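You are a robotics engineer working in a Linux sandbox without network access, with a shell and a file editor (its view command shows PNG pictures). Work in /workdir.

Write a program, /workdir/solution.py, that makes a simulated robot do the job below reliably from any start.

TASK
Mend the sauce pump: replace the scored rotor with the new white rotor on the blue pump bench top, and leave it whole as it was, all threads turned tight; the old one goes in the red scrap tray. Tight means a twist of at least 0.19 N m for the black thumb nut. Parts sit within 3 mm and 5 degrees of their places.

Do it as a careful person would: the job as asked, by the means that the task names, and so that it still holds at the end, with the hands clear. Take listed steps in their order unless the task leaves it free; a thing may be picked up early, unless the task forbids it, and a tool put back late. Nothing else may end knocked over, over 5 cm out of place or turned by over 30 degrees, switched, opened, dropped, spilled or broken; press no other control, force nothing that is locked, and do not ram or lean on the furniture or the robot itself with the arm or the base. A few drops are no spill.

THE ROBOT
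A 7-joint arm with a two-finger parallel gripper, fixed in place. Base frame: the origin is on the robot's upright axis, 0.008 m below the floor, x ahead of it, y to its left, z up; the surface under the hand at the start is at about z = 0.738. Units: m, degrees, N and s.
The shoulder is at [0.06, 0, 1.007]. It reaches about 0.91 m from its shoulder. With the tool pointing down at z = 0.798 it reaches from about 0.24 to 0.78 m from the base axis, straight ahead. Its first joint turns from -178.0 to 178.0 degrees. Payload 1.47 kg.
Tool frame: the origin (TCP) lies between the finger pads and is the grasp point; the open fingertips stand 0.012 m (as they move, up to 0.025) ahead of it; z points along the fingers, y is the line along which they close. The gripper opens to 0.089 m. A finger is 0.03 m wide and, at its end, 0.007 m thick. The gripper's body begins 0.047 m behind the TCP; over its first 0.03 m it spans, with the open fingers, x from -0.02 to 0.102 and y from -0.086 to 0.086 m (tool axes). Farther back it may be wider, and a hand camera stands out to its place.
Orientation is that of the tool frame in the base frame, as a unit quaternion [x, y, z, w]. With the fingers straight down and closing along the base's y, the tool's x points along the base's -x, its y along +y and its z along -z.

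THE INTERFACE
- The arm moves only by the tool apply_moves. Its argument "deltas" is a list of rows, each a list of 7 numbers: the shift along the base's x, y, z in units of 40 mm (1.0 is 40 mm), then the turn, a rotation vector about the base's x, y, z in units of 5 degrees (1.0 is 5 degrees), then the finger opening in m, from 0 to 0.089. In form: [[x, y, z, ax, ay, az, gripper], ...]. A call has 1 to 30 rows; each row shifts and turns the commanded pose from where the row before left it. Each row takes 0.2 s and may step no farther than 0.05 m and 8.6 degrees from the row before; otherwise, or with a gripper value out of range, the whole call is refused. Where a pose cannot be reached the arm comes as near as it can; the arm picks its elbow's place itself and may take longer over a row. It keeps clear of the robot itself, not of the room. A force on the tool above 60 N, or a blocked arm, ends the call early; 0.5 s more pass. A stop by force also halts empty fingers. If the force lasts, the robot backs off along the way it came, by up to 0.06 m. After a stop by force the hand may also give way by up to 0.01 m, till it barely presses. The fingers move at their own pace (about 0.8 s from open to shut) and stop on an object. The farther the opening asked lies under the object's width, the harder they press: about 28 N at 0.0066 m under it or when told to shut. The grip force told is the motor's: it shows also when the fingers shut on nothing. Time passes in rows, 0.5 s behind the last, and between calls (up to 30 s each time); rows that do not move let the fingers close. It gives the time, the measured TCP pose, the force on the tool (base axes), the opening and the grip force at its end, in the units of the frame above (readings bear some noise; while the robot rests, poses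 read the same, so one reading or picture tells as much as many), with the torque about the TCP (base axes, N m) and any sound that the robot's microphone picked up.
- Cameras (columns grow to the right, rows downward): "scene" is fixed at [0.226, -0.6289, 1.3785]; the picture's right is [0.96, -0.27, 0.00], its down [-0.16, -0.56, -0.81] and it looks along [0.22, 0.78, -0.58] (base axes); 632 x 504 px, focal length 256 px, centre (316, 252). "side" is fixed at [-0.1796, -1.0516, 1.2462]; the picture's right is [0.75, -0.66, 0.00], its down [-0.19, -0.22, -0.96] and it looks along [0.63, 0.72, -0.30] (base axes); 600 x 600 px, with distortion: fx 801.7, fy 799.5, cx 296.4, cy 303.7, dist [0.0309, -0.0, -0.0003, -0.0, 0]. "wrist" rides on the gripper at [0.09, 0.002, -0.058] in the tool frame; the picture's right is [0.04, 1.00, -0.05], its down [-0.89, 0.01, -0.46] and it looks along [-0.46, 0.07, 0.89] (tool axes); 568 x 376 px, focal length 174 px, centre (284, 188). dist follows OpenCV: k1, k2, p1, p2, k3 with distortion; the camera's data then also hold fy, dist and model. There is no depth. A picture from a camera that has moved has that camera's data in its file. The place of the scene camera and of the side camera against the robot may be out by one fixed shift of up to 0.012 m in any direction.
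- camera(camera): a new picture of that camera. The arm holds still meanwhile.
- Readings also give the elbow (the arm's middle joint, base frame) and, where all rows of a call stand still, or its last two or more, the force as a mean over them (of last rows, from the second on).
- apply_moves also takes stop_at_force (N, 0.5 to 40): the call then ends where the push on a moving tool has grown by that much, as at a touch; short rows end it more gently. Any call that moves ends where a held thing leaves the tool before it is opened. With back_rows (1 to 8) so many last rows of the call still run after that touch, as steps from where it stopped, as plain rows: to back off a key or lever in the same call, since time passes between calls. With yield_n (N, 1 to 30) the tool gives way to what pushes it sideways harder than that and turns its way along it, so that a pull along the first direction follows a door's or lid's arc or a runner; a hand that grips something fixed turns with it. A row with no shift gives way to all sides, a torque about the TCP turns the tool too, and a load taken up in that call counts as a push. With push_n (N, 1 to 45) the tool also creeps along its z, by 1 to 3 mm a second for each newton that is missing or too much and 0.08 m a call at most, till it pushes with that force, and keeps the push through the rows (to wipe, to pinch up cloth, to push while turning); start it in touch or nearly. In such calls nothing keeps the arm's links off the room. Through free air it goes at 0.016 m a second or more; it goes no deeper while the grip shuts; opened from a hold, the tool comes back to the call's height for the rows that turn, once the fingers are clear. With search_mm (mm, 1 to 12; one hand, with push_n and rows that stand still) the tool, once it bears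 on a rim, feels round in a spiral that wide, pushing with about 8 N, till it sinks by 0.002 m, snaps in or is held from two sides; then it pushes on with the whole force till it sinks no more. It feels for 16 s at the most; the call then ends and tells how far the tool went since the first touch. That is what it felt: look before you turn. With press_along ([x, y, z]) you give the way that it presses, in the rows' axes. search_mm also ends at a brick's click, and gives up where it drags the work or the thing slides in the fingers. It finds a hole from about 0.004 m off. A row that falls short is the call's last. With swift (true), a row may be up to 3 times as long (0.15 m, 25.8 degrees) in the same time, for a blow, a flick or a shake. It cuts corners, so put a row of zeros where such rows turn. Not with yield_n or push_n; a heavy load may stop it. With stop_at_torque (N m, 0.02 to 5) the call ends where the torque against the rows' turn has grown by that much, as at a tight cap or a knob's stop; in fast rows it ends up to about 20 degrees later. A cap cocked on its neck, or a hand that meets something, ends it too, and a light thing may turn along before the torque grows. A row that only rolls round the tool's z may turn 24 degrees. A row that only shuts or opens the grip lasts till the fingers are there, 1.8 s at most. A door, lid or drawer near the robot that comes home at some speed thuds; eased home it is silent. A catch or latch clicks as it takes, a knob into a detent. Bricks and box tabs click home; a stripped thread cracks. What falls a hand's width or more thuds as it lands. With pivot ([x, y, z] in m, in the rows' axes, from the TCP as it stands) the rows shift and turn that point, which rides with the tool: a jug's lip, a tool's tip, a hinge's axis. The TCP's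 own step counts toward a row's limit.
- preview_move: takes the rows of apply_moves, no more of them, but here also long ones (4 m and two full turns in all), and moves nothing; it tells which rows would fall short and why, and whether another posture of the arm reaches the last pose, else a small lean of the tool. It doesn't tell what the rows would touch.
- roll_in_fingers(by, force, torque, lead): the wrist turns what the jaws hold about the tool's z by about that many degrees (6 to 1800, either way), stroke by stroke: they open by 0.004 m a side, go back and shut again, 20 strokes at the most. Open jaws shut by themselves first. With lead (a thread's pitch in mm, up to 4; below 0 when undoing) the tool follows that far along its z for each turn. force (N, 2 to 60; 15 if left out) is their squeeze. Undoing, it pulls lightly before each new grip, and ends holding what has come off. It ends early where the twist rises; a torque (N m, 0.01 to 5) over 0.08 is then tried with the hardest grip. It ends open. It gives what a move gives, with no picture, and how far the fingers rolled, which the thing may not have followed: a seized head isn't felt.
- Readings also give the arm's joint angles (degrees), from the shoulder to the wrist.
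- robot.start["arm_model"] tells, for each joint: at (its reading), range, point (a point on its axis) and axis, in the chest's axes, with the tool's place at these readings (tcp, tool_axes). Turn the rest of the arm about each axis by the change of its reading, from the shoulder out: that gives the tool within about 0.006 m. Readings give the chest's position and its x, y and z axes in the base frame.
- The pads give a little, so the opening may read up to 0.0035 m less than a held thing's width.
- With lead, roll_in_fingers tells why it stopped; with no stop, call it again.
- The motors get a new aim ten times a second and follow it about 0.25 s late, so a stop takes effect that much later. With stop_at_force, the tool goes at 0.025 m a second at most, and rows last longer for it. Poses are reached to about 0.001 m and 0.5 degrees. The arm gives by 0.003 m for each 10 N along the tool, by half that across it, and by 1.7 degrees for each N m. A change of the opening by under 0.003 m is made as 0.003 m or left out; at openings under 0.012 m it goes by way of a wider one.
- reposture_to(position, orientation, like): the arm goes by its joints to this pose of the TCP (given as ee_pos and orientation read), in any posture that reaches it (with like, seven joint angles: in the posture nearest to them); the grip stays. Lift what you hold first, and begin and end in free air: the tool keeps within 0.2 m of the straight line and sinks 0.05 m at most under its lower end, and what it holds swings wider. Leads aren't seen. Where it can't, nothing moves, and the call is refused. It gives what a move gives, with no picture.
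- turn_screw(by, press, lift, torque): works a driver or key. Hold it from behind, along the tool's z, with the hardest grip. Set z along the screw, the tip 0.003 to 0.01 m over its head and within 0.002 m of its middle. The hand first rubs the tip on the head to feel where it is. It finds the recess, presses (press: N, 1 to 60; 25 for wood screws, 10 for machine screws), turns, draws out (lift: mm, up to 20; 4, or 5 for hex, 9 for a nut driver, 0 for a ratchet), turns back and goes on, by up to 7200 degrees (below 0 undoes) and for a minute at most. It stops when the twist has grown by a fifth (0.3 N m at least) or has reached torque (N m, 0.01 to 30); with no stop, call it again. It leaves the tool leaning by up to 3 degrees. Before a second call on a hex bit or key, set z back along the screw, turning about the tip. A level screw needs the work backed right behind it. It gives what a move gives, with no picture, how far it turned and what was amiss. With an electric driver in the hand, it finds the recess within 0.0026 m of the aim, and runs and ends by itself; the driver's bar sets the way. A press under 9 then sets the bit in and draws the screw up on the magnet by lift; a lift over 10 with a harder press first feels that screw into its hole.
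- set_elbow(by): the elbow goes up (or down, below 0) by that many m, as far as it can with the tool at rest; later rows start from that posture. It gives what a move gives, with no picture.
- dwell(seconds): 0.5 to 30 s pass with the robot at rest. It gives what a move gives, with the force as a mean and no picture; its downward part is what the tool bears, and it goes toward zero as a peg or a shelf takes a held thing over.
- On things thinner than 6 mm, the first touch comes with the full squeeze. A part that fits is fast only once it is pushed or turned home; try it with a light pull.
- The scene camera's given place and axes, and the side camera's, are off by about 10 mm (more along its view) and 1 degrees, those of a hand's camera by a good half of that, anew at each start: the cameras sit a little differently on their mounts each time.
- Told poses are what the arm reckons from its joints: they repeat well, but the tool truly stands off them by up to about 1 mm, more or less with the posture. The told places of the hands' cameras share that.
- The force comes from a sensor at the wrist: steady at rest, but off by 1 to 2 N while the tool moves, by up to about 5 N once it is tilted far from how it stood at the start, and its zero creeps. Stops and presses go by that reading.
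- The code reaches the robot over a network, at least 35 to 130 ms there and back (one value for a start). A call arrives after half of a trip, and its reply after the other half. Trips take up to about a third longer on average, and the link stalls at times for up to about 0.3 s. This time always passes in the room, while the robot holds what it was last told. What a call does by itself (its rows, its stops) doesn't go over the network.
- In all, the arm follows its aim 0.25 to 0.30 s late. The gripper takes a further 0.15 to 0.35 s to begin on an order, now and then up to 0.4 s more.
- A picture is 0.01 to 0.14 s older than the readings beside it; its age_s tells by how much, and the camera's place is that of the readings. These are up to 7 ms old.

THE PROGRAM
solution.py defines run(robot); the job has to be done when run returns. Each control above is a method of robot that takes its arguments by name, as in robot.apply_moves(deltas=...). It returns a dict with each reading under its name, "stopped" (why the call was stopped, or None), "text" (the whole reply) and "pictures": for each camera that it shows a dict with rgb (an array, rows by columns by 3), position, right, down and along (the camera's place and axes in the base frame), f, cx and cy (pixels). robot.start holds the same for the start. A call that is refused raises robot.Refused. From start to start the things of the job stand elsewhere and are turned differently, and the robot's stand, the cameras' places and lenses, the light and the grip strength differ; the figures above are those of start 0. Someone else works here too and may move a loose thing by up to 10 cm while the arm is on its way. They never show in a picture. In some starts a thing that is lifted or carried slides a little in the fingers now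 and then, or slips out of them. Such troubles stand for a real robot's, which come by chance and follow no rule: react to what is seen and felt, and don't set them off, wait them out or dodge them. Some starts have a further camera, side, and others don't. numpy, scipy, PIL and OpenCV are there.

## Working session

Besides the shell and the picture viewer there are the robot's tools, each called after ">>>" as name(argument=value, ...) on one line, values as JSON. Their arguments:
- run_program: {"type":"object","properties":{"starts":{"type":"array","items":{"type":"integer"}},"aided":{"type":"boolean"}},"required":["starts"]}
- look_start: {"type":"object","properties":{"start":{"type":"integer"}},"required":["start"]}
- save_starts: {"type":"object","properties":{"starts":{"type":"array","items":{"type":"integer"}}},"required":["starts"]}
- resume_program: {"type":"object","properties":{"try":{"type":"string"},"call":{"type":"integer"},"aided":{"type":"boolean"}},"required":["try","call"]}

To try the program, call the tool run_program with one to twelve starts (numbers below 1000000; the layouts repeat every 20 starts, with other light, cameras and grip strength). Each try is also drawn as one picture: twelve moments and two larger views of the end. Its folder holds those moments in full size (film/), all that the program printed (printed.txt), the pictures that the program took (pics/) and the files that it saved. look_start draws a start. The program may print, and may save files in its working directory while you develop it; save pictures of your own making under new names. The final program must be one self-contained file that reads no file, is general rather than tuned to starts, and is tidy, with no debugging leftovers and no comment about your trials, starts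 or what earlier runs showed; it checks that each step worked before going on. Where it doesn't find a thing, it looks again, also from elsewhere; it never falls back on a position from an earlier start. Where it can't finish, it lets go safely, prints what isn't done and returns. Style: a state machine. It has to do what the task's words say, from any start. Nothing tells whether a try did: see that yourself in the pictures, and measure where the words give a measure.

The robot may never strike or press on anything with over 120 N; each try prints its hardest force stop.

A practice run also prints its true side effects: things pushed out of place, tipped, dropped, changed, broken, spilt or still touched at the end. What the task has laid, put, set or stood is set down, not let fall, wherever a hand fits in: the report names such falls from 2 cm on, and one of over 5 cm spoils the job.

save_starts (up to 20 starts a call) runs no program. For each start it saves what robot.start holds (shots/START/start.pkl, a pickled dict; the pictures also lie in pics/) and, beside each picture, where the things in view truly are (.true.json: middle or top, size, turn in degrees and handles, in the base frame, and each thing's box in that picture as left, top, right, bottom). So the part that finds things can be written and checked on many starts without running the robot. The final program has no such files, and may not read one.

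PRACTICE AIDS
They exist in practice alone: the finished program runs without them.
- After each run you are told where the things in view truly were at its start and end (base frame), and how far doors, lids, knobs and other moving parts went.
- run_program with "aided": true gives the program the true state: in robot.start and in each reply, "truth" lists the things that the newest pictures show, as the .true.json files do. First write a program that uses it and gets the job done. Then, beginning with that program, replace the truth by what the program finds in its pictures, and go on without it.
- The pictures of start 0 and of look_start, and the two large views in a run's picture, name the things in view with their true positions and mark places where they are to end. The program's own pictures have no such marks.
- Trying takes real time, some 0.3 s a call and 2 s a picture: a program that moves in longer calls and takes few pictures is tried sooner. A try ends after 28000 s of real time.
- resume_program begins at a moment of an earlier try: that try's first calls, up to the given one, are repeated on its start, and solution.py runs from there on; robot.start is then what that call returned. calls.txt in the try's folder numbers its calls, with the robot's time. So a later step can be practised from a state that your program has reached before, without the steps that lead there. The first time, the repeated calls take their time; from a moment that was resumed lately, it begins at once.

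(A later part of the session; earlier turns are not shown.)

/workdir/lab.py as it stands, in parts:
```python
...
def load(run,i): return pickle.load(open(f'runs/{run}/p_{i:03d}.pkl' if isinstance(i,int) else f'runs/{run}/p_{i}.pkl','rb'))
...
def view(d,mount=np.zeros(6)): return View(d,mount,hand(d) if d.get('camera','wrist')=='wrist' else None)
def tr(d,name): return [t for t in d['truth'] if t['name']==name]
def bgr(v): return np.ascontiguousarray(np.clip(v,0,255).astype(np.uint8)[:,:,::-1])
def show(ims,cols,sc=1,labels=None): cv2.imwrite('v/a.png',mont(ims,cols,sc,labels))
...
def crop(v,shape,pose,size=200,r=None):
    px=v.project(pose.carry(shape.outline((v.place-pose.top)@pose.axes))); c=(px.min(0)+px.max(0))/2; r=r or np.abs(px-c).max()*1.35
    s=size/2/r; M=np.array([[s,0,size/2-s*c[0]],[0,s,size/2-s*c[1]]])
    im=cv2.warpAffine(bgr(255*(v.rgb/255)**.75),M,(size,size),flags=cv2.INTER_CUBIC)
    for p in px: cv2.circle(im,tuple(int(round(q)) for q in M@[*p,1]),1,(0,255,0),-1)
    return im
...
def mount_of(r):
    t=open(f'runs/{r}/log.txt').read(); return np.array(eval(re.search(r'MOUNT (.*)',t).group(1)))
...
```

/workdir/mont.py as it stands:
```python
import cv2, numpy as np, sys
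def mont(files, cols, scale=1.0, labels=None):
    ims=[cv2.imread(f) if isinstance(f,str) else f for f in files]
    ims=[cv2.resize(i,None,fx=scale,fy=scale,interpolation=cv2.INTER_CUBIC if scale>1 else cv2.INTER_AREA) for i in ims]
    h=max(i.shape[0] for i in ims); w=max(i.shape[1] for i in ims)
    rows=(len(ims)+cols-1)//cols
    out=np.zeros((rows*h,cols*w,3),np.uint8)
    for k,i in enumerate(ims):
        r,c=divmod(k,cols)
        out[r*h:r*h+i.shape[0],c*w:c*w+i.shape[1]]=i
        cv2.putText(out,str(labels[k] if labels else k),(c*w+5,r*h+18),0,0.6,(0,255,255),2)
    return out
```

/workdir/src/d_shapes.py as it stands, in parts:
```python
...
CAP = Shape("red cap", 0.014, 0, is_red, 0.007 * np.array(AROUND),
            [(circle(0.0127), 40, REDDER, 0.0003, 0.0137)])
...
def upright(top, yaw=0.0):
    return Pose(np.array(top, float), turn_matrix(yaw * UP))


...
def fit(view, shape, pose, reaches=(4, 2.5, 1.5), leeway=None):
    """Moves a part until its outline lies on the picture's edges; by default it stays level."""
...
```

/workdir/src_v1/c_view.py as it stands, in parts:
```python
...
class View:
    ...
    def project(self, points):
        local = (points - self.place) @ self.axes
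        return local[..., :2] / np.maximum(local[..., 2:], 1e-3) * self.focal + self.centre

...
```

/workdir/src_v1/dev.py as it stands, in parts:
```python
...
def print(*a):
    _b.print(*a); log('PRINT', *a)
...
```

>>> run_program(starts=[63,64,65,66,67,68,69,70,71,72,73,80], aided=true)

```text
start 63: the program ran to its end; ended at 766 s after 379 calls; force stops 0; side effects: none; picture: runs/019_start63/film.png
truly, at the start (base frame, m): white rotor middle [0.059, -0.726, 0.746], turned 52.0 degrees; pump cover middle [0.379, -0.499, 0.837], turned -129.0 degrees; black thumb nut middle [0.431, -0.433, 0.841], turned -129.0 degrees; black thumb nut middle [0.326, -0.564, 0.843], turned -152.0 degrees; scrap tray top [0.25, -0.62, 0.735], turned -30.0 degrees; red scrap tray middle [0.25, -0.62, 0.746], turned -30.0 degrees
truly, at the end (base frame, m): white rotor middle [0.393, -0.481, 0.812], turned -39.0 degrees; white rotor middle [0.364, -0.517, 0.812], turned 51.0 degrees; pump cover middle [0.388, -0.248, 0.74], turned -129.0 degrees; red rotor cap middle [0.272, -0.366, 0.738], turned 113.0 degrees; red rotor cap middle [0.519, -0.278, 0.738], turned -129.0 degrees; black thumb nut middle [0.498, -0.369, 0.74], turned -147.0 degrees; black thumb nut middle [0.218, -0.459, 0.74], turned 84.0 degrees; scored rotor middle [0.23, -0.61, 0.75], turned -120.0 degrees; scrap tray top [0.25, -0.62, 0.735], turned -30.0 degrees; red scrap tray middle [0.25, -0.62, 0.746], turned -30.0 degrees; leaflet middle [0.624, -0.628, 0.863], turned -112.0 degrees
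Could not pull the red caps off: the red cap slipped out of the fingers.
Could not press the red caps on: the red cap does not go onto its seat.
Could not press the red caps on: the red cap does not go onto its seat.
Could not press the red caps on: the red cap does not go onto its seat.
Could not press the red caps on: the red cap does not go onto its seat.
Could not press the red caps on: the red cap does not go onto its seat.
Not done: press the red caps on; put the cover back; start the thumb nuts on their studs; turn the thumb nuts tight; check the finished job.

start 64: the program ran to its end; ended at 806 s after 426 calls; force stops 0; side effects: none; picture: runs/019_start64/film.png
truly, at the start (base frame, m): white rotor middle [0.335, 0.571, 0.741], turned 101.0 degrees; pump cover middle [0.153, 0.636, 0.833], turned -5.0 degrees; black thumb nut middle [0.07, 0.643, 0.836], turned -5.0 degrees; black thumb nut middle [0.237, 0.629, 0.839], turned -24.0 degrees; scrap tray top [0.493, 0.528, 0.73], turned 3.0 degrees
truly, at the end (base frame, m): white rotor middle [0.176, 0.635, 0.807], turned -5.0 degrees; pump cover middle [0.153, 0.637, 0.833], turned -5.0 degrees; black thumb nut middle [0.07, 0.643, 0.836], turned -47.0 degrees; black thumb nut middle [0.237, 0.629, 0.836], turned -46.0 degrees; scored rotor middle [0.494, 0.529, 0.745], turned 3.0 degrees; scrap tray top [0.493, 0.528, 0.73], turned 3.0 degrees; red scrap tray middle [0.493, 0.528, 0.741], turned 3.0 degrees; red peg middle [0.775, 0.432, 0.735], turned 16.0 degrees
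The pump is mended.

start 65: the program ran to its end; ended at 828 s after 447 calls; force stops 0; side effects: none; picture: runs/019_start65/film.png
truly, at the start (base frame, m): white rotor middle [0.093, -0.75, 0.74], turned 119.0 degrees; pump cover middle [0.378, -0.553, 0.831], turned -138.0 degrees; black thumb nut middle [0.44, -0.498, 0.837], turned 111.0 degrees; black thumb nut middle [0.315, -0.609, 0.835], turned -138.0 degrees; scrap tray top [0.151, -0.625, 0.729], turned 35.0 degrees
truly, at the end (base frame, m): white rotor middle [0.36, -0.569, 0.806], turned 42.0 degrees; pump cover middle [0.378, -0.554, 0.831], turned -138.0 degrees; black thumb nut middle [0.44, -0.498, 0.835], turned -13.0 degrees; black thumb nut middle [0.315, -0.609, 0.835], turned 11.0 degrees; scored rotor middle [0.151, -0.625, 0.744], turned -145.0 degrees; scrap tray top [0.151, -0.625, 0.729], turned 35.0 degrees; red scrap tray middle [0.151, -0.625, 0.74], turned 35.0 degrees; leaflet middle [0.453, -0.751, 0.857], turned -140.0 degrees
Could not take the thumb nuts off: the thumb nut slipped out of the fingers.
The pump is mended.

start 66: the program ran to its end; ended at 829 s after 442 calls; force stops 0; side effects: none; picture: runs/019_start66/film.png
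truly, at the start (base frame, m): white rotor middle [0.482, -0.002, 0.754], turned 141.0 degrees; pump cover middle [0.65, 0.061, 0.846], turned -89.0 degrees; black thumb nut middle [0.648, 0.145, 0.849], turned -89.0 degrees; black thumb nut middle [0.652, -0.023, 0.849], turned -89.0 degrees; scrap tray top [0.627, -0.162, 0.743], turned 137.0 degrees
truly, at the end (base frame, m): white rotor middle [0.651, 0.038, 0.82], turned -89.0 degrees; pump cover middle [0.651, 0.061, 0.846], turned -89.0 degrees; black thumb nut middle [0.648, 0.145, 0.849], turned -64.0 degrees; black thumb nut middle [0.652, -0.023, 0.849], turned -49.0 degrees; scored rotor middle [0.613, -0.148, 0.758], turned -43.0 degrees; scrap tray top [0.627, -0.162, 0.743], turned 137.0 degrees; red scrap tray middle [0.627, -0.162, 0.754], turned 137.0 degrees; leaflet middle [0.898, 0.027, 0.872], turned -87.0 degrees
The pump is mended.

start 67: the program ran to its end; ended at 471 s after 263 calls; force stops 0; side effects: none; picture: runs/019_start67/film.png
truly, at the start (base frame, m): white rotor middle [0.643, 0.121, 0.746], turned 99.0 degrees; pump cover middle [0.508, 0.387, 0.837], turned -39.0 degrees; black thumb nut middle [0.443, 0.44, 0.843], turned 162.0 degrees; black thumb nut middle [0.573, 0.334, 0.841], turned -39.0 degrees; scrap tray top [0.523, 0.199, 0.735], turned 180.0 degrees; red scrap tray middle [0.523, 0.199, 0.746], turned 180.0 degrees
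truly, at the end (base frame, m): white rotor middle [0.49, 0.401, 0.812], turned 51.0 degrees; white rotor middle [0.643, 0.121, 0.746], turned 99.0 degrees; pump cover middle [0.26, 0.4, 0.741], turned -40.0 degrees; red rotor cap middle [0.378, 0.297, 0.738], turned -40.0 degrees; red rotor cap middle [0.658, 0.216, 0.738], turned -40.0 degrees; black thumb nut middle [0.378, 0.507, 0.74], turned 12.0 degrees; black thumb nut middle [0.649, 0.297, 0.74], turned 127.0 degrees; scored rotor middle [0.526, 0.372, 0.812], turned -37.0 degrees; scrap tray top [0.523, 0.199, 0.735], turned 180.0 degrees; red scrap tray middle [0.523, 0.199, 0.746], turned 180.0 degrees
Could not take the cover off: the cover slipped out of the fingers.
Could not put the scored rotor in the scrap tray: the scored rotor slipped out of the fingers.
Could not get over a failed step: the scored rotor is nowhere to be seen.
Could not get over a failed step: the scored rotor is nowhere to be seen.
Could not get over a failed step: the scored rotor is nowhere to be seen.
Could not get over a failed step: the scored rotor is nowhere to be seen.
Not done: put the scored rotor in the scrap tray; fit the new rotor; press the red caps on; put the cover back; start the thumb nuts on their studs; turn the thumb nuts tight; check the finished job.

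start 68: the program ran to its end; ended at 813 s after 452 calls; force stops 0; side effects: none; picture: runs/019_start68/film.png
truly, at the start (base frame, m): white rotor middle [0.561, -0.435, 0.743], turned 73.0 degrees; pump cover middle [0.56, 0.006, 0.835], turned -89.0 degrees; black thumb nut middle [0.558, 0.09, 0.838], turned -89.0 degrees; black thumb nut middle [0.562, -0.078, 0.838], turned -89.0 degrees; scrap tray top [0.459, -0.208, 0.732], turned -27.0 degrees; leaflet middle [0.8, 0.098, 0.861], turned -84.0 degrees; red scrap tray middle [0.459, -0.208, 0.743], turned -27.0 degrees
truly, at the end (base frame, m): white rotor middle [0.561, -0.016, 0.809], turned -89.0 degrees; pump cover middle [0.56, 0.007, 0.835], turned -89.0 degrees; black thumb nut middle [0.558, 0.09, 0.838], turned -61.0 degrees; black thumb nut middle [0.562, -0.078, 0.838], turned 112.0 degrees; scored rotor middle [0.459, -0.206, 0.747], turned -27.0 degrees; scrap tray top [0.459, -0.208, 0.732], turned -27.0 degrees; red scrap tray middle [0.459, -0.208, 0.743], turned -27.0 degrees
The pump is mended.

start 69: the program ran to its end; ended at 823 s after 434 calls; force stops 0; side effects: none; picture: runs/019_start69/film.png
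truly, at the start (base frame, m): white rotor middle [0.587, 0.156, 0.739], turned 35.0 degrees; pump cover middle [0.542, 0.301, 0.831], turned -51.0 degrees; black thumb nut middle [0.489, 0.366, 0.835], turned -150.0 degrees; black thumb nut middle [0.594, 0.235, 0.834], turned -51.0 degrees; scrap tray top [0.441, 0.204, 0.728], turned -57.0 degrees; red scrap tray middle [0.441, 0.204, 0.739], turned -57.0 degrees
truly, at the end (base frame, m): white rotor middle [0.556, 0.283, 0.805], turned 129.0 degrees; pump cover middle [0.542, 0.301, 0.831], turned -51.0 degrees; black thumb nut middle [0.489, 0.366, 0.834], turned -87.0 degrees; black thumb nut middle [0.594, 0.235, 0.834], turned 14.0 degrees; scored rotor middle [0.444, 0.182, 0.743], turned -57.0 degrees; scrap tray top [0.441, 0.204, 0.728], turned -57.0 degrees; red scrap tray middle [0.441, 0.204, 0.739], turned -57.0 degrees
The pump is mended.

start 70: the program ran to its end; ended at 836 s after 441 calls; force stops 0; side effects: none; picture: runs/019_start70/film.png
truly, at the start (base frame, m): white rotor middle [0.301, -0.495, 0.738], turned -18.0 degrees; pump cover middle [0.456, -0.493, 0.829], turned -136.0 degrees; black thumb nut middle [0.517, -0.434, 0.833], turned -136.0 degrees; black thumb nut middle [0.396, -0.551, 0.833], turned -136.0 degrees; scrap tray top [0.168, -0.667, 0.727], turned 116.0 degrees; red scrap tray middle [0.168, -0.667, 0.738], turned 116.0 degrees
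truly, at the end (base frame, m): white rotor middle [0.44, -0.509, 0.804], turned 44.0 degrees; pump cover middle [0.456, -0.493, 0.829], turned -136.0 degrees; black thumb nut middle [0.517, -0.434, 0.833], turned 101.0 degrees; black thumb nut middle [0.396, -0.551, 0.833], turned 79.0 degrees; scored rotor middle [0.169, -0.666, 0.742], turned -64.0 degrees; scrap tray top [0.168, -0.667, 0.727], turned 116.0 degrees; red scrap tray middle [0.168, -0.667, 0.738], turned 116.0 degrees
The pump is mended.

start 71: the program ran to its end; ended at 843 s after 443 calls; force stops 0; side effects: none; picture: runs/019_start71/film.png
truly, at the start (base frame, m): white rotor middle [0.761, 0.094, 0.745], turned 81.0 degrees; pump cover middle [0.542, 0.382, 0.836], turned -50.0 degrees; black thumb nut middle [0.488, 0.447, 0.84], turned -50.0 degrees; black thumb nut middle [0.596, 0.318, 0.84], turned -50.0 degrees; scrap tray top [0.603, 0.186, 0.734], turned -133.0 degrees; red scrap tray middle [0.603, 0.186, 0.745], turned -133.0 degrees
truly, at the end (base frame, m): white rotor middle [0.557, 0.365, 0.811], turned -50.0 degrees; pump cover middle [0.543, 0.383, 0.836], turned -50.0 degrees; black thumb nut middle [0.488, 0.447, 0.84], turned 143.0 degrees; black thumb nut middle [0.596, 0.318, 0.84], turned 146.0 degrees; scored rotor middle [0.596, 0.164, 0.749], turned -133.0 degrees; scrap tray top [0.603, 0.186, 0.734], turned -133.0 degrees; red scrap tray middle [0.603, 0.186, 0.745], turned -133.0 degrees; leaflet middle [0.758, 0.453, 0.863], turned -38.0 degrees
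The pump is mended.

start 72: the program ran to its end; ended at 811 s after 447 calls; force stops 0; side effects: none; picture: runs/019_start72/film.png
truly, at the start (base frame, m): white rotor middle [0.246, 0.642, 0.751], turned 131.0 degrees; pump cover middle [0.077, 0.632, 0.842], turned 3.0 degrees; black thumb nut middle [-0.007, 0.627, 0.846], turned 3.0 degrees; black thumb nut middle [0.16, 0.636, 0.848], turned -132.0 degrees; scrap tray top [0.386, 0.567, 0.74], turned -139.0 degrees; red scrap tray middle [0.386, 0.567, 0.751], turned -139.0 degrees
truly, at the end (base frame, m): white rotor middle [0.1, 0.633, 0.817], turned 3.0 degrees; pump cover middle [0.077, 0.632, 0.842], turned 3.0 degrees; black thumb nut middle [-0.007, 0.627, 0.846], turned -37.0 degrees; black thumb nut middle [0.16, 0.636, 0.846], turned -138.0 degrees; scored rotor middle [0.386, 0.566, 0.755], turned 41.0 degrees; scrap tray top [0.386, 0.567, 0.74], turned -139.0 degrees; red scrap tray middle [0.386, 0.567, 0.751], turned -139.0 degrees
The pump is mended.

start 73: the program ran to its end; ended at 338 s after 188 calls; force stops 0; side effects: none; picture: runs/019_start73/film.png
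truly, at the start (base frame, m): white rotor middle [0.362, 0.353, 0.755], turned -45.0 degrees; pump cover middle [0.307, 0.578, 0.846], turned -43.0 degrees; black thumb nut middle [0.246, 0.635, 0.852], turned -175.0 degrees; black thumb nut middle [0.369, 0.521, 0.851], turned 40.0 degrees; scrap tray top [0.495, 0.42, 0.744], turned 80.0 degrees; red scrap tray middle [0.495, 0.42, 0.755], turned 80.0 degrees
truly, at the end (base frame, m): white rotor middle [0.29, 0.594, 0.821], turned 47.0 degrees; white rotor middle [0.362, 0.353, 0.755], turned -45.0 degrees; pump cover middle [0.147, 0.519, 0.75], turned -43.0 degrees; red rotor cap middle [0.047, 0.648, 0.747], turned -43.0 degrees; red rotor cap middle [0.437, 0.268, 0.747], turned -43.0 degrees; black thumb nut middle [0.127, 0.648, 0.749], turned 6.0 degrees; black thumb nut middle [0.257, 0.418, 0.749], turned 121.0 degrees; scored rotor middle [0.324, 0.563, 0.821], turned -42.0 degrees; scrap tray top [0.495, 0.42, 0.744], turned 80.0 degrees; red scrap tray middle [0.495, 0.42, 0.755], turned 80.0 degrees; leaflet middle [0.401, 0.864, 0.873], turned -31.0 degrees
Could not put the scored rotor in the scrap tray: the scored rotor slipped out of the fingers.
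Could not get over a failed step: the arm met something on its way.
Could not get over a failed step: the arm met something on its way.
Could not get over a failed step: the arm met something on its way.
Could not get over a failed step: the arm met something on its way.
Not done: put the scored rotor in the scrap tray; fit the new rotor; press the red caps on; put the cover back; start the thumb nuts on their studs; turn the thumb nuts tight; check the finished job.

start 80: the program ran to its end; ended at 832 s after 450 calls; force stops 0; side effects: none; picture: runs/019_start80/film.png
truly, at the start (base frame, m): white rotor middle [0.569, -0.164, 0.753], turned 20.0 degrees; pump cover middle [0.691, -0.149, 0.845], turned -93.0 degrees; black thumb nut middle [0.696, -0.065, 0.849], turned 20.0 degrees; black thumb nut middle [0.687, -0.233, 0.849], turned 127.0 degrees; scrap tray top [0.564, -0.389, 0.742], turned 124.0 degrees; red scrap tray middle [0.564, -0.389, 0.753], turned 124.0 degrees
truly, at the end (base frame, m): white rotor middle [0.69, -0.172, 0.819], turned 89.0 degrees; pump cover middle [0.692, -0.15, 0.845], turned -93.0 degrees; black thumb nut middle [0.696, -0.065, 0.848], turned 40.0 degrees; black thumb nut middle [0.687, -0.233, 0.848], turned 137.0 degrees; scored rotor middle [0.563, -0.389, 0.757], turned -57.0 degrees; scrap tray top [0.564, -0.389, 0.742], turned 124.0 degrees; red scrap tray middle [0.564, -0.389, 0.753], turned 124.0 degrees
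The pump is mended.
```

```bash
cd /workdir; for r in runs/019_*; do echo $r; grep -h "^TWIST\|^NUTON\|^NUT \|^CAPHOME\|^COVERHOME\|^INSPECT\|^SCRAPPED" $r/log.txt | cut -c1-75 | tr '\n' '|' | sed 's/  */ /g'; echo; grep -B2 "^TWIST" -h $r/log.txt >/dev/null; awk '/^LIFT/{l=$2} /^TWIST/{printf "lift@twist %s; ", l} END{print ""}' $r/log.txt; done
```

```text
runs/019_start63
NUT -0.14 0.95|NUT 2.56 0.85|INSPECT 1 0 1.0 {(-1, 0): 0.5, (-1, 90): 0.0, (1, 0): 1.0, (1, 90): 0.04}|SCRAPPED 0.0020759999999999997|

runs/019_start64
NUT 0.03 0.81|NUT 2.43 0.74|INSPECT 1 0 1.0 {(-1, 0): 0.5, (-1, 90): 0.0, (1, 0): 1.0, (1, 90): 0.04}|SCRAPPED 0.0017959999999999999|CAPHOME -0.1 snap|CAPHOME -0.2 snap|COVERHOME -0.3|NUTON [ 0.61 -0.02 6.72]|NUTON [ 0.88 -0.2 6.31]|NUT 5.9 0.57|TWIST [0.38, 0.5, 0.42, 0.31, 0.44]|NUT 6.44 0.46|NUT 6.61 0.86|TWIST [0.12, 0.29, 0.47, 0.55, 0.66]|NUT 0.06 0.84|NUT -0.4 0.78|SCRAPPED 0.001864|
lift@twist -0.77; lift@twist -0.12; 
runs/019_start65
NUT 2.41 0.89|NUT 0.3 0.72|INSPECT 1 0 1.0 {(-1, 0): 0.5, (-1, 90): 0.0, (1, 0): 1.0, (1, 90): 0.04}|SCRAPPED 0.0015719999999999998|CAPHOME 0.0 snap|CAPHOME -0.2 snap|COVERHOME -0.1|NUTON [ 0.05 -0.39 7.26]|NUTON [-0.11 -0.11 7.47]|NUT 6.07 0.74|TWIST [0.35, 0.3, 0.24, 0.32, 0.5, 0.51, 0.3, 0.24, 0.23, 0.26]|NUT 6.36 0.79|TWIST [0.14, 0.37, 0.43, 0.57, 0.64]|NUT 0.17 0.8|NUT -0.05 0.8|SCRAPPED 0.0015719999999999998|
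lift@twist -0.6; lift@twist -0.32; 
runs/019_start66
NUT 0.47 0.93|NUT 0.25 0.75|INSPECT 1 0 1.0 {(-1, 0): 0.5, (-1, 90): 0.0, (1, 0): 1.0, (1, 90): 0.08}|SCRAPPED 0.0018839999999999998|CAPHOME -0.2 snap|CAPHOME -0.1 snap|COVERHOME -0.1|NUTON [ 0.51 -0.85 6.29]|NUTON [ 0.49 -0.98 6.95]|NUT 6.67 0.7|TWIST [0.32, 0.45, 0.32, 0.27, 0.64, 0.66]|NUT 6.85 0.65|TWIST [0.17, 0.12, 0.29, 0.61, 0.73, 0.67]|NUT 0.52 0.86|NUT 0.28 0.75|SCRAPPED 0.0018759999999999998|
lift@twist -0.0; lift@twist 0.18; 
runs/019_start67
NUT 1.64 0.95|NUT -0.03 0.83|INSPECT 1 0 1.0 {(-1, 0): 0.5, (-1, 90): 0.0, (1, 0): 1.0, (1, 90): 0.04}|SCRAPPED 0.0|SCRAPPED 0.0|SCRAPPED 0.0|SCRAPPED 0.0|

runs/019_start68
NUT 0.08 0.97|NUT 0.47 0.82|INSPECT 1 0 1.0 {(-1, 0): 0.5, (-1, 90): 0.0, (1, 0): 1.0, (1, 90): 0.08}|SCRAPPED 0.001364|CAPHOME -0.5 snap|CAPHOME -0.2 snap|COVERHOME -0.1|NUTON [ 0.48 -0.86 6.48]|NUTON [ 0.31 -1.12 6.51]|NUT 7.03 0.86|TWIST [0.31, 0.18, 0.41, 0.51, 0.5]|NUT 6.9 0.95|TWIST [0.13, 0.26, 0.31, 0.55, 0.58, 0.34, 0.27, 0.24, 0.34, 0.65]|NUT 0.46 0.8|NUT -0.01 0.84|SCRAPPED 0.001364|
lift@twist 0.37; lift@twist 0.16; 
runs/019_start69
NUT 1.4 0.97|NUT 0.6 0.83|INSPECT 1 0 1.0 {(-1, 0): 0.5, (-1, 90): 0.0, (1, 0): 1.0, (1, 90): 0.0}|SCRAPPED 0.0018599999999999999|CAPHOME -0.2 snap|CAPHOME -0.3 snap|COVERHOME 0.1|NUTON [ 1.16 -0.36 7.24]|NUTON [ 1.05 -0.95 6.93]|NUT 7.06 0.88|TWIST [0.29, 0.31, 0.51, 0.52, 0.31, 0.29, 0.31, 0.16, 0.5]|NUT 6.67 0.92|TWIST [0.01, 0.28, 0.47, 0.57, 0.53]|NUT 0.2 0.82|NUT 0.2 0.68|SCRAPPED 0.001816|
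lift@twist 0.39; lift@twist -0.0; 
runs/019_start70
NUT 0.1 0.99|NUT -0.42 0.82|INSPECT 1 0 1.0 {(-1, 0): 0.5, (-1, 90): 0.0, (1, 0): 1.0, (1, 90): 0.0}|SCRAPPED 0.001548|CAPHOME -0.1 snap|CAPHOME -0.2 snap|COVERHOME 0.0|NUTON [ 0.04 -1.07 6.73]|NUTON [ 0.08 -0.73 6.94]|NUT 7.03 0.85|TWIST [0.19, 0.57, 0.69, 0.48]|NUT 6.5 0.93|TWIST [0.11, 0.29, 0.51, 0.44, 0.74]|NUT 0.14 0.76|NUT 0.19 0.82|SCRAPPED 0.001584|
lift@twist 0.37; lift@twist -0.17; 
runs/019_start71
NUT -0.06 0.88|NUT -0.04 0.78|INSPECT 1 0 1.0 {(-1, 0): 0.5, (-1, 90): 0.0, (1, 0): 1.0, (1, 90): 0.08}|SCRAPPED 0.001888|CAPHOME -0.2 snap|CAPHOME -0.2 snap|COVERHOME 0.0|NUTON [0.31 0.07 7.2 ]|NUTON [ 0.36 -0.46 6.99]|NUT 6.51 0.78|TWIST [0.31, 0.35, 0.3, 0.16, 0.41, 0.49, 0.6]|NUT 6.76 0.7|TWIST [0.09, 0.39, 0.56, 0.52]|NUT -0.07 0.8|NUT 0.12 0.84|SCRAPPED 0.0019039999999999999|
lift@twist -0.15; lift@twist 0.09; 
runs/019_start72
NUT -0.22 0.93|NUT 2.14 0.82|INSPECT 1 0 1.0 {(-1, 0): 0.5, (-1, 90): 0.0, (1, 0): 1.0, (1, 90): 0.0}|SCRAPPED 0.00202|CAPHOME 0.0 snap|CAPHOME -0.1 snap|COVERHOME 0.0|NUTON [0.51 0.49 6.67]|NUTON [1.15 0.72 6.8 ]|NUT 6.52 0.86|TWIST [0.19, 0.34, 0.46, 0.57, 0.61]|NUT 6.62 0.87|TWIST [0.37, 0.22, 0.54, 0.73, 0.67]|NUT -0.07 0.8|NUT 0.03 0.84|SCRAPPED 0.0020239999999999998|
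lift@twist -0.15; lift@twist -0.05; 
runs/019_start73
NUT 0.63 0.95|NUT -0.13 0.75|INSPECT 1 0 1.0 {(-1, 0): 0.5, (-1, 90): 0.0, (1, 0): 1.0, (1, 90): 0.0}|

runs/019_start80
NUT -0.1 0.93|NUT 0.76 0.82|INSPECT 1 0 1.0 {(-1, 0): 0.5, (-1, 90): 0.0, (1, 0): 1.0, (1, 90): 0.08}|SCRAPPED 0.0016519999999999998|CAPHOME -0.2 snap|CAPHOME -0.2 snap|COVERHOME 0.1|NUTON [-0.06 -0.16 7.02]|NUTON [-0.06 0.37 6.89]|NUT 6.38 0.82|TWIST [0.19, 0.17, 0.38, 0.42, 0.57, 0.44]|NUT 5.94 0.9|TWIST [0.22, 0.33, 0.14, 0.24, 0.53, 0.57, 0.66]|NUT -0.52 0.84|NUT -0.65 0.84|SCRAPPED 0.001668|
lift@twist -0.29; lift@twist -0.73; 
```

```bash
cd /workdir; for s in 63 65 67 73; do f=runs/019_start$s/log.txt; grep -n -B4 -A1 "slipped" $f | cut -c1-230 | sed "s|^|$s |"; done; grep -n -B3 "met something" runs/019_start73/log.txt | head -5 | cut -c1-330
```

```text
63 168-#150 t288 go<rise<travel<hover [ 393.  -480.6  910.4] F [ 0.2 -0.3 -0.1] Tz -0.01 op 25.5/28 yaw 51.4 lean 0.1 J3 -15 J7 68  
63 169-#151 t290 go<travel<hover<park [ 277.8 -368.   910.4] F [ 0.1 -0.3  0.5] Tz 0.0 op 25.5/28 yaw 51.1 lean 0.2 J3 -19 J7 71  
63 170-#152 t291 go<hover<park<pull_caps [ 279.1 -368.7  841.3] F [ 0.4 -0.1  0.3] Tz 0.01 op 0.0/23 yaw 51.1 lean 0.0 J3 -19 J7 68  heard: thud | stopped in row 4: the held thing left the tool; the commanded pose is now the measured
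63 171-#153 t293 check_hold<go<hover<park [ 279.1 -368.6  841.3] F [ 0.3 -0.1  0.4] Tz 0.01 op 0.0/23 yaw 51.1 lean 0.0 J3 -19 J7 68 {'seconds': 1.0} 
63 172:PRINT Could not pull the red caps off: the red cap slipped out of the fingers.
63 173-#154 PIC 20 look<work
65 78-#70 t128 shift<is_threaded<take_nut_off<unscrew [ 439.  -498.5  870. ] F [ 0.1 -0.4  0. ] Tz 0.01 op 29.1/27 yaw -112.7 lean 0.7 J3 18 J7 -113 {'stop_at_force': 4} 
65 79-#71 t129 go<rise<travel<hover [ 439.2 -498.1  905. ] F [ 0.1 -0.5  0.2] Tz 0.01 op 29.1/28 yaw -112.7 lean 0.2 J3 18 J7 -114  
65 80-#72 t130 go<travel<hover<park [ 506.7 -434.5  904.5] F [ 0.2 -0.7  0.1] Tz 0.01 op 0.0/22 yaw -138.4 lean 0.2 J3 15 J7 -80  heard: thud | stopped in row 4: the held thing left the tool; the commanded pose is now the measured on
65 81-#73 t132 check_hold<go<travel<hover [ 506.3 -434.4  904.6] F [ 0.2 -0.3  0.2] Tz 0.01 op 0.0/21 yaw -138.4 lean 0.2 J3 15 J7 -81 {'seconds': 1.0} 
65 82:PRINT Could not take the thumb nuts off: the thumb nut slipped out of the fingers.
65 83-#74 PIC 14 look<work
67 151-#137 t265 go<rise<travel<hover [507.8 386.9 911.2] F [ 0.5 -0.2 -3.6] Tz 0.01 op 34.8/28 yaw 140.8 lean 0.2 J3 -0 J7 80  
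67 152-#138 t268 go<travel<hover<park [256.6 396.7 910.5] F [ 0.3 -0.4 -4.6] Tz 0.01 op 34.8/28 yaw 140.8 lean 0.3 J3 9 J7 102  
67 153-#139 t269 go<hover<park<lift_cover [257.3 396.8 854.7] F [ 0.4 -0.2 -0.3] Tz 0.01 op 0.0/22 yaw 140.8 lean 0.3 J3 10 J7 103  heard: thud | stopped in row 4: the held thing left the tool; the commanded pose is now the measured 
67 154-#140 t270 check_hold<go<hover<park [257.4 396.6 855. ] F [ 0.4 -0.  -0. ] Tz 0.0 op 0.0/23 yaw 140.8 lean 0.3 J3 10 J7 103 {'seconds': 1.0} 
67 155:PRINT Could not take the cover off: the cover slipped out of the fingers.
67 156-#141 PIC 17 look<work
67 --
67 208-#182 t340 jaws<close_on<take_out<scrap_old [525.2 372.1 836.2] F [0.3 0.1 0.2] Tz 0.0 op 28.9/28 yaw 140.8 lean 0.0 J3 -12 J7 73  
67 209-#183 t342 shift<take_out<scrap_old<work [525.  371.9 876.2] F [ 0.3 -0.3 -0.6] Tz 0.0 op 28.9/28 yaw 140.8 lean 0.0 J3 -12 J7 73 {'stop_at_force': 12} 
67 210-#184 t343 go<rise<travel<hover [525.6 372.1 910.7] F [ 0.2 -0.4  0. ] Tz 0.0 op 28.9/0 yaw 140.8 lean 0.0 J3 -13 J7 74  
67 211-#185 t345 check_hold<go<rise<travel [525.9 371.9 910.9] F [ 0.3 -0.2  0. ] Tz 0.0 op 0.0/22 yaw 140.8 lean 0.0 J3 -13 J7 74 {'seconds': 1.0} 
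67 212:PRINT Could not put the scored rotor in the scrap tray: the scored rotor slipped out of the fingers.
67 213-#186 PIC 24 look<work
73 192-#169 t318 shift<take_out<scrap_old<work [323.4 562.3 844.8] F [ 0.1 -0.1  0.4] Tz 0.0 op 38.8/0 yaw -43.1 lean 0.3 J3 25 J7 -62 {'stop_at_force': 6} 
73 193-#170 t319 jaws<close_on<take_out<scrap_old [323.4 562.4 845.1] F [0.  0.  0.5] Tz 0.0 op 28.8/28 yaw -43.1 lean 0.1 J3 25 J7 -62  
73 194-#171 t322 shift<take_out<scrap_old<work [323.8 562.4 867.2] F [0.6 1.  0.2] Tz -0.04 op 8.0/28 yaw -43.1 lean 0.3 J3 26 J7 -62 {'stop_at_force': 12} stopped in row 7: the held thing left the tool; the commanded pose is now the
73 195-#172 t323 check_hold<shift<take_out<scrap_old [323.8 562.4 867.2] F [0.3 0.  0.5] Tz -0.03 op 8.0/28 yaw -43.1 lean 0.3 J3 26 J7 -62 {'seconds': 1.0} 
73 196:PRINT Could not put the scored rotor in the scrap tray: the scored rotor slipped out of the fingers.
73 197-#173 PIC 23 look<work
199-STATE RECOVER
200-#174 t325 shift<let_go<recover<work [323.8 562.4 867.2] F [0.8 1.5 0.2] Tz -0.01 op 8.0/28 yaw -43.1 lean 0.3 J3 26 J7 -62 {'stop_at_force': 20} stopped in row 5: the force on the tool changed by as much as was asked; the commanded pose now lies on the row's line, as far along as the tool got
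201-#175 t326 go<rise<let_go<recover [324.5 562.9 867.2] F [1.7 3.3 0.2] Tz 0.05 op 8.0/28 yaw -43.2 lean 2.0 J3 26 J7 -63  stops so far: 1 | stopped in row 2: the arm was blocked (hand on something outside); the commanded pose is now the measured one
202:PRINT Could not get over a failed step: the arm met something on its way.
--
```

```bash
cd /workdir; python - <<'E'
from lab import *
ims=[]
for r,ix in (('019_start63',(20,21,38,39,40)),('019_start65',(14,15)),('019_start67',(17,18,24,26))):
    for i in ix:
        d=load(r,i); print(r,i,d['where'],[(t['name'],t.get('tilt'),t.get('centre')) for t in d['truth'] if t.get('tilt',0)>3])
        ims.append(bgr(view(d).rgb))
show(ims,3)
print(load('019_start63',21)['truth'][3])
E
grep -n "INSERT red\|PICK red\|HOLD red" runs/019_start63/log.txt | head -12
```

```text
019_start63 20 look<work [('red rotor cap', 180, [0.268, -0.421, 0.738])]
019_start63 21 look<look_down<locate<retrieve [('red rotor cap', 180, [0.268, -0.421, 0.738])]
019_start63 38 look<see_hold<insert<fit_caps [('red rotor cap', 180, [0.39, -0.481, 0.844])]
019_start63 39 look<see_hold<insert<fit_caps [('red rotor cap', 179, [0.388, -0.479, 0.844])]
019_start63 40 look<work [('red rotor cap', 179, [0.388, -0.479, 0.844])]
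019_start65 14 look<work []
019_start65 15 look<look_down<locate<retrieve []
019_start67 17 look<work []
019_start67 18 look<look_down<locate<retrieve []
019_start67 24 look<work []
019_start67 26 look<look_down<locate<retrieve []
{'name': 'black thumb nut', 'centre': [0.498, -0.369, 0.74], 'size': [0.03, 0.03, 0.018], 'yaw': -147.0, 'tilt': 0, 'foot_top_z': [0.731, 0.749]}
191:HOLD red cap [ 0.   -0.    0.33] 0.96
270:PICK red cap [0.6  0.03 0.  ] 1.0 0
276:HOLD red cap [-0.   -0.   -0.61] 0.97
280:INSERT red cap [ 0.13 -0.47  9.71]
282:HOLD red cap [0.   0.   0.21] 0.98
283:INSERT red cap [ 0.13 -0.47  9.5 ]
285:INSERT red cap [-1.56  1.    9.4 ]
287:HOLD red cap [0.   0.   0.23] 0.82
288:INSERT red cap [-1.56  1.    9.17]
290:INSERT red cap [-3.4   2.34  9.37]
292:HOLD red cap [0.   0.   0.18] 0.83
293:INSERT red cap [-3.4   2.34  9.19]
```

View /workdir/v/a.png

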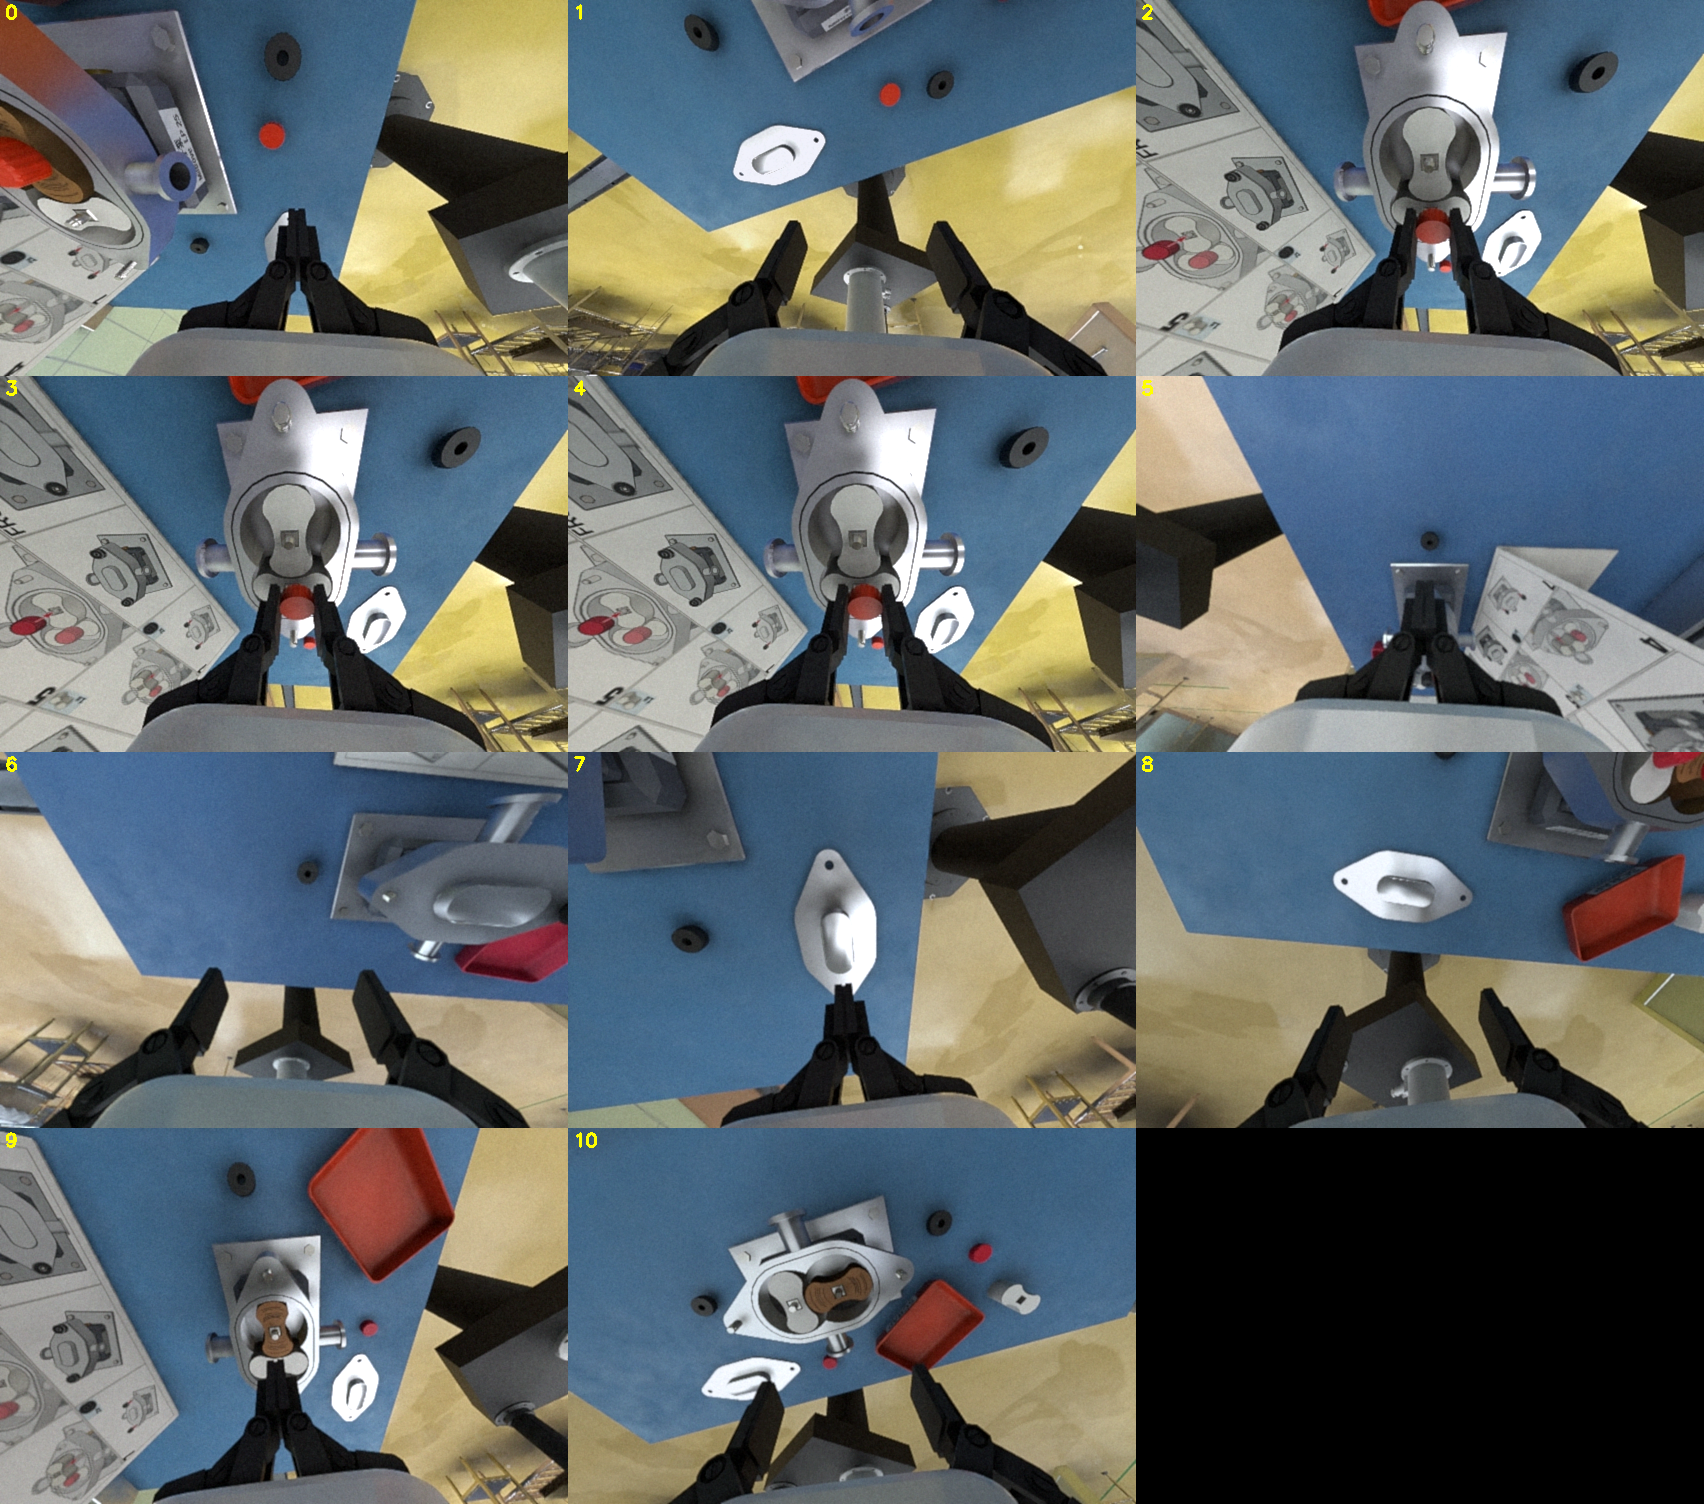

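```bash
cd /workdir; python - <<'E'
from lab import *
ims=[];lab=[]
r='019_start63'; m=mount_of(r)
for f in sorted(glob.glob(f'runs/{r}/p_*.pkl')):
    d=pickle.load(open(f,'rb'))
    if d['camera']!='wrist': continue
    v=view(d,m)
    for t in tr(d,'red rotor cap'):
        c=np.array(t['centre'])+[0,0,.007]
        if np.linalg.norm(c-v.place)<0.17 and abs(v.project(c)-[284,188]).max()<170:
            q=fit(v,CAP,upright(c)); ims.append(crop(v,CAP,q,260)); lab.append(f"{f[-7:-4]} t{t['tilt']}")
show(ims[:18],6,1,lab[:18])
E
```

```text
(no output)
```

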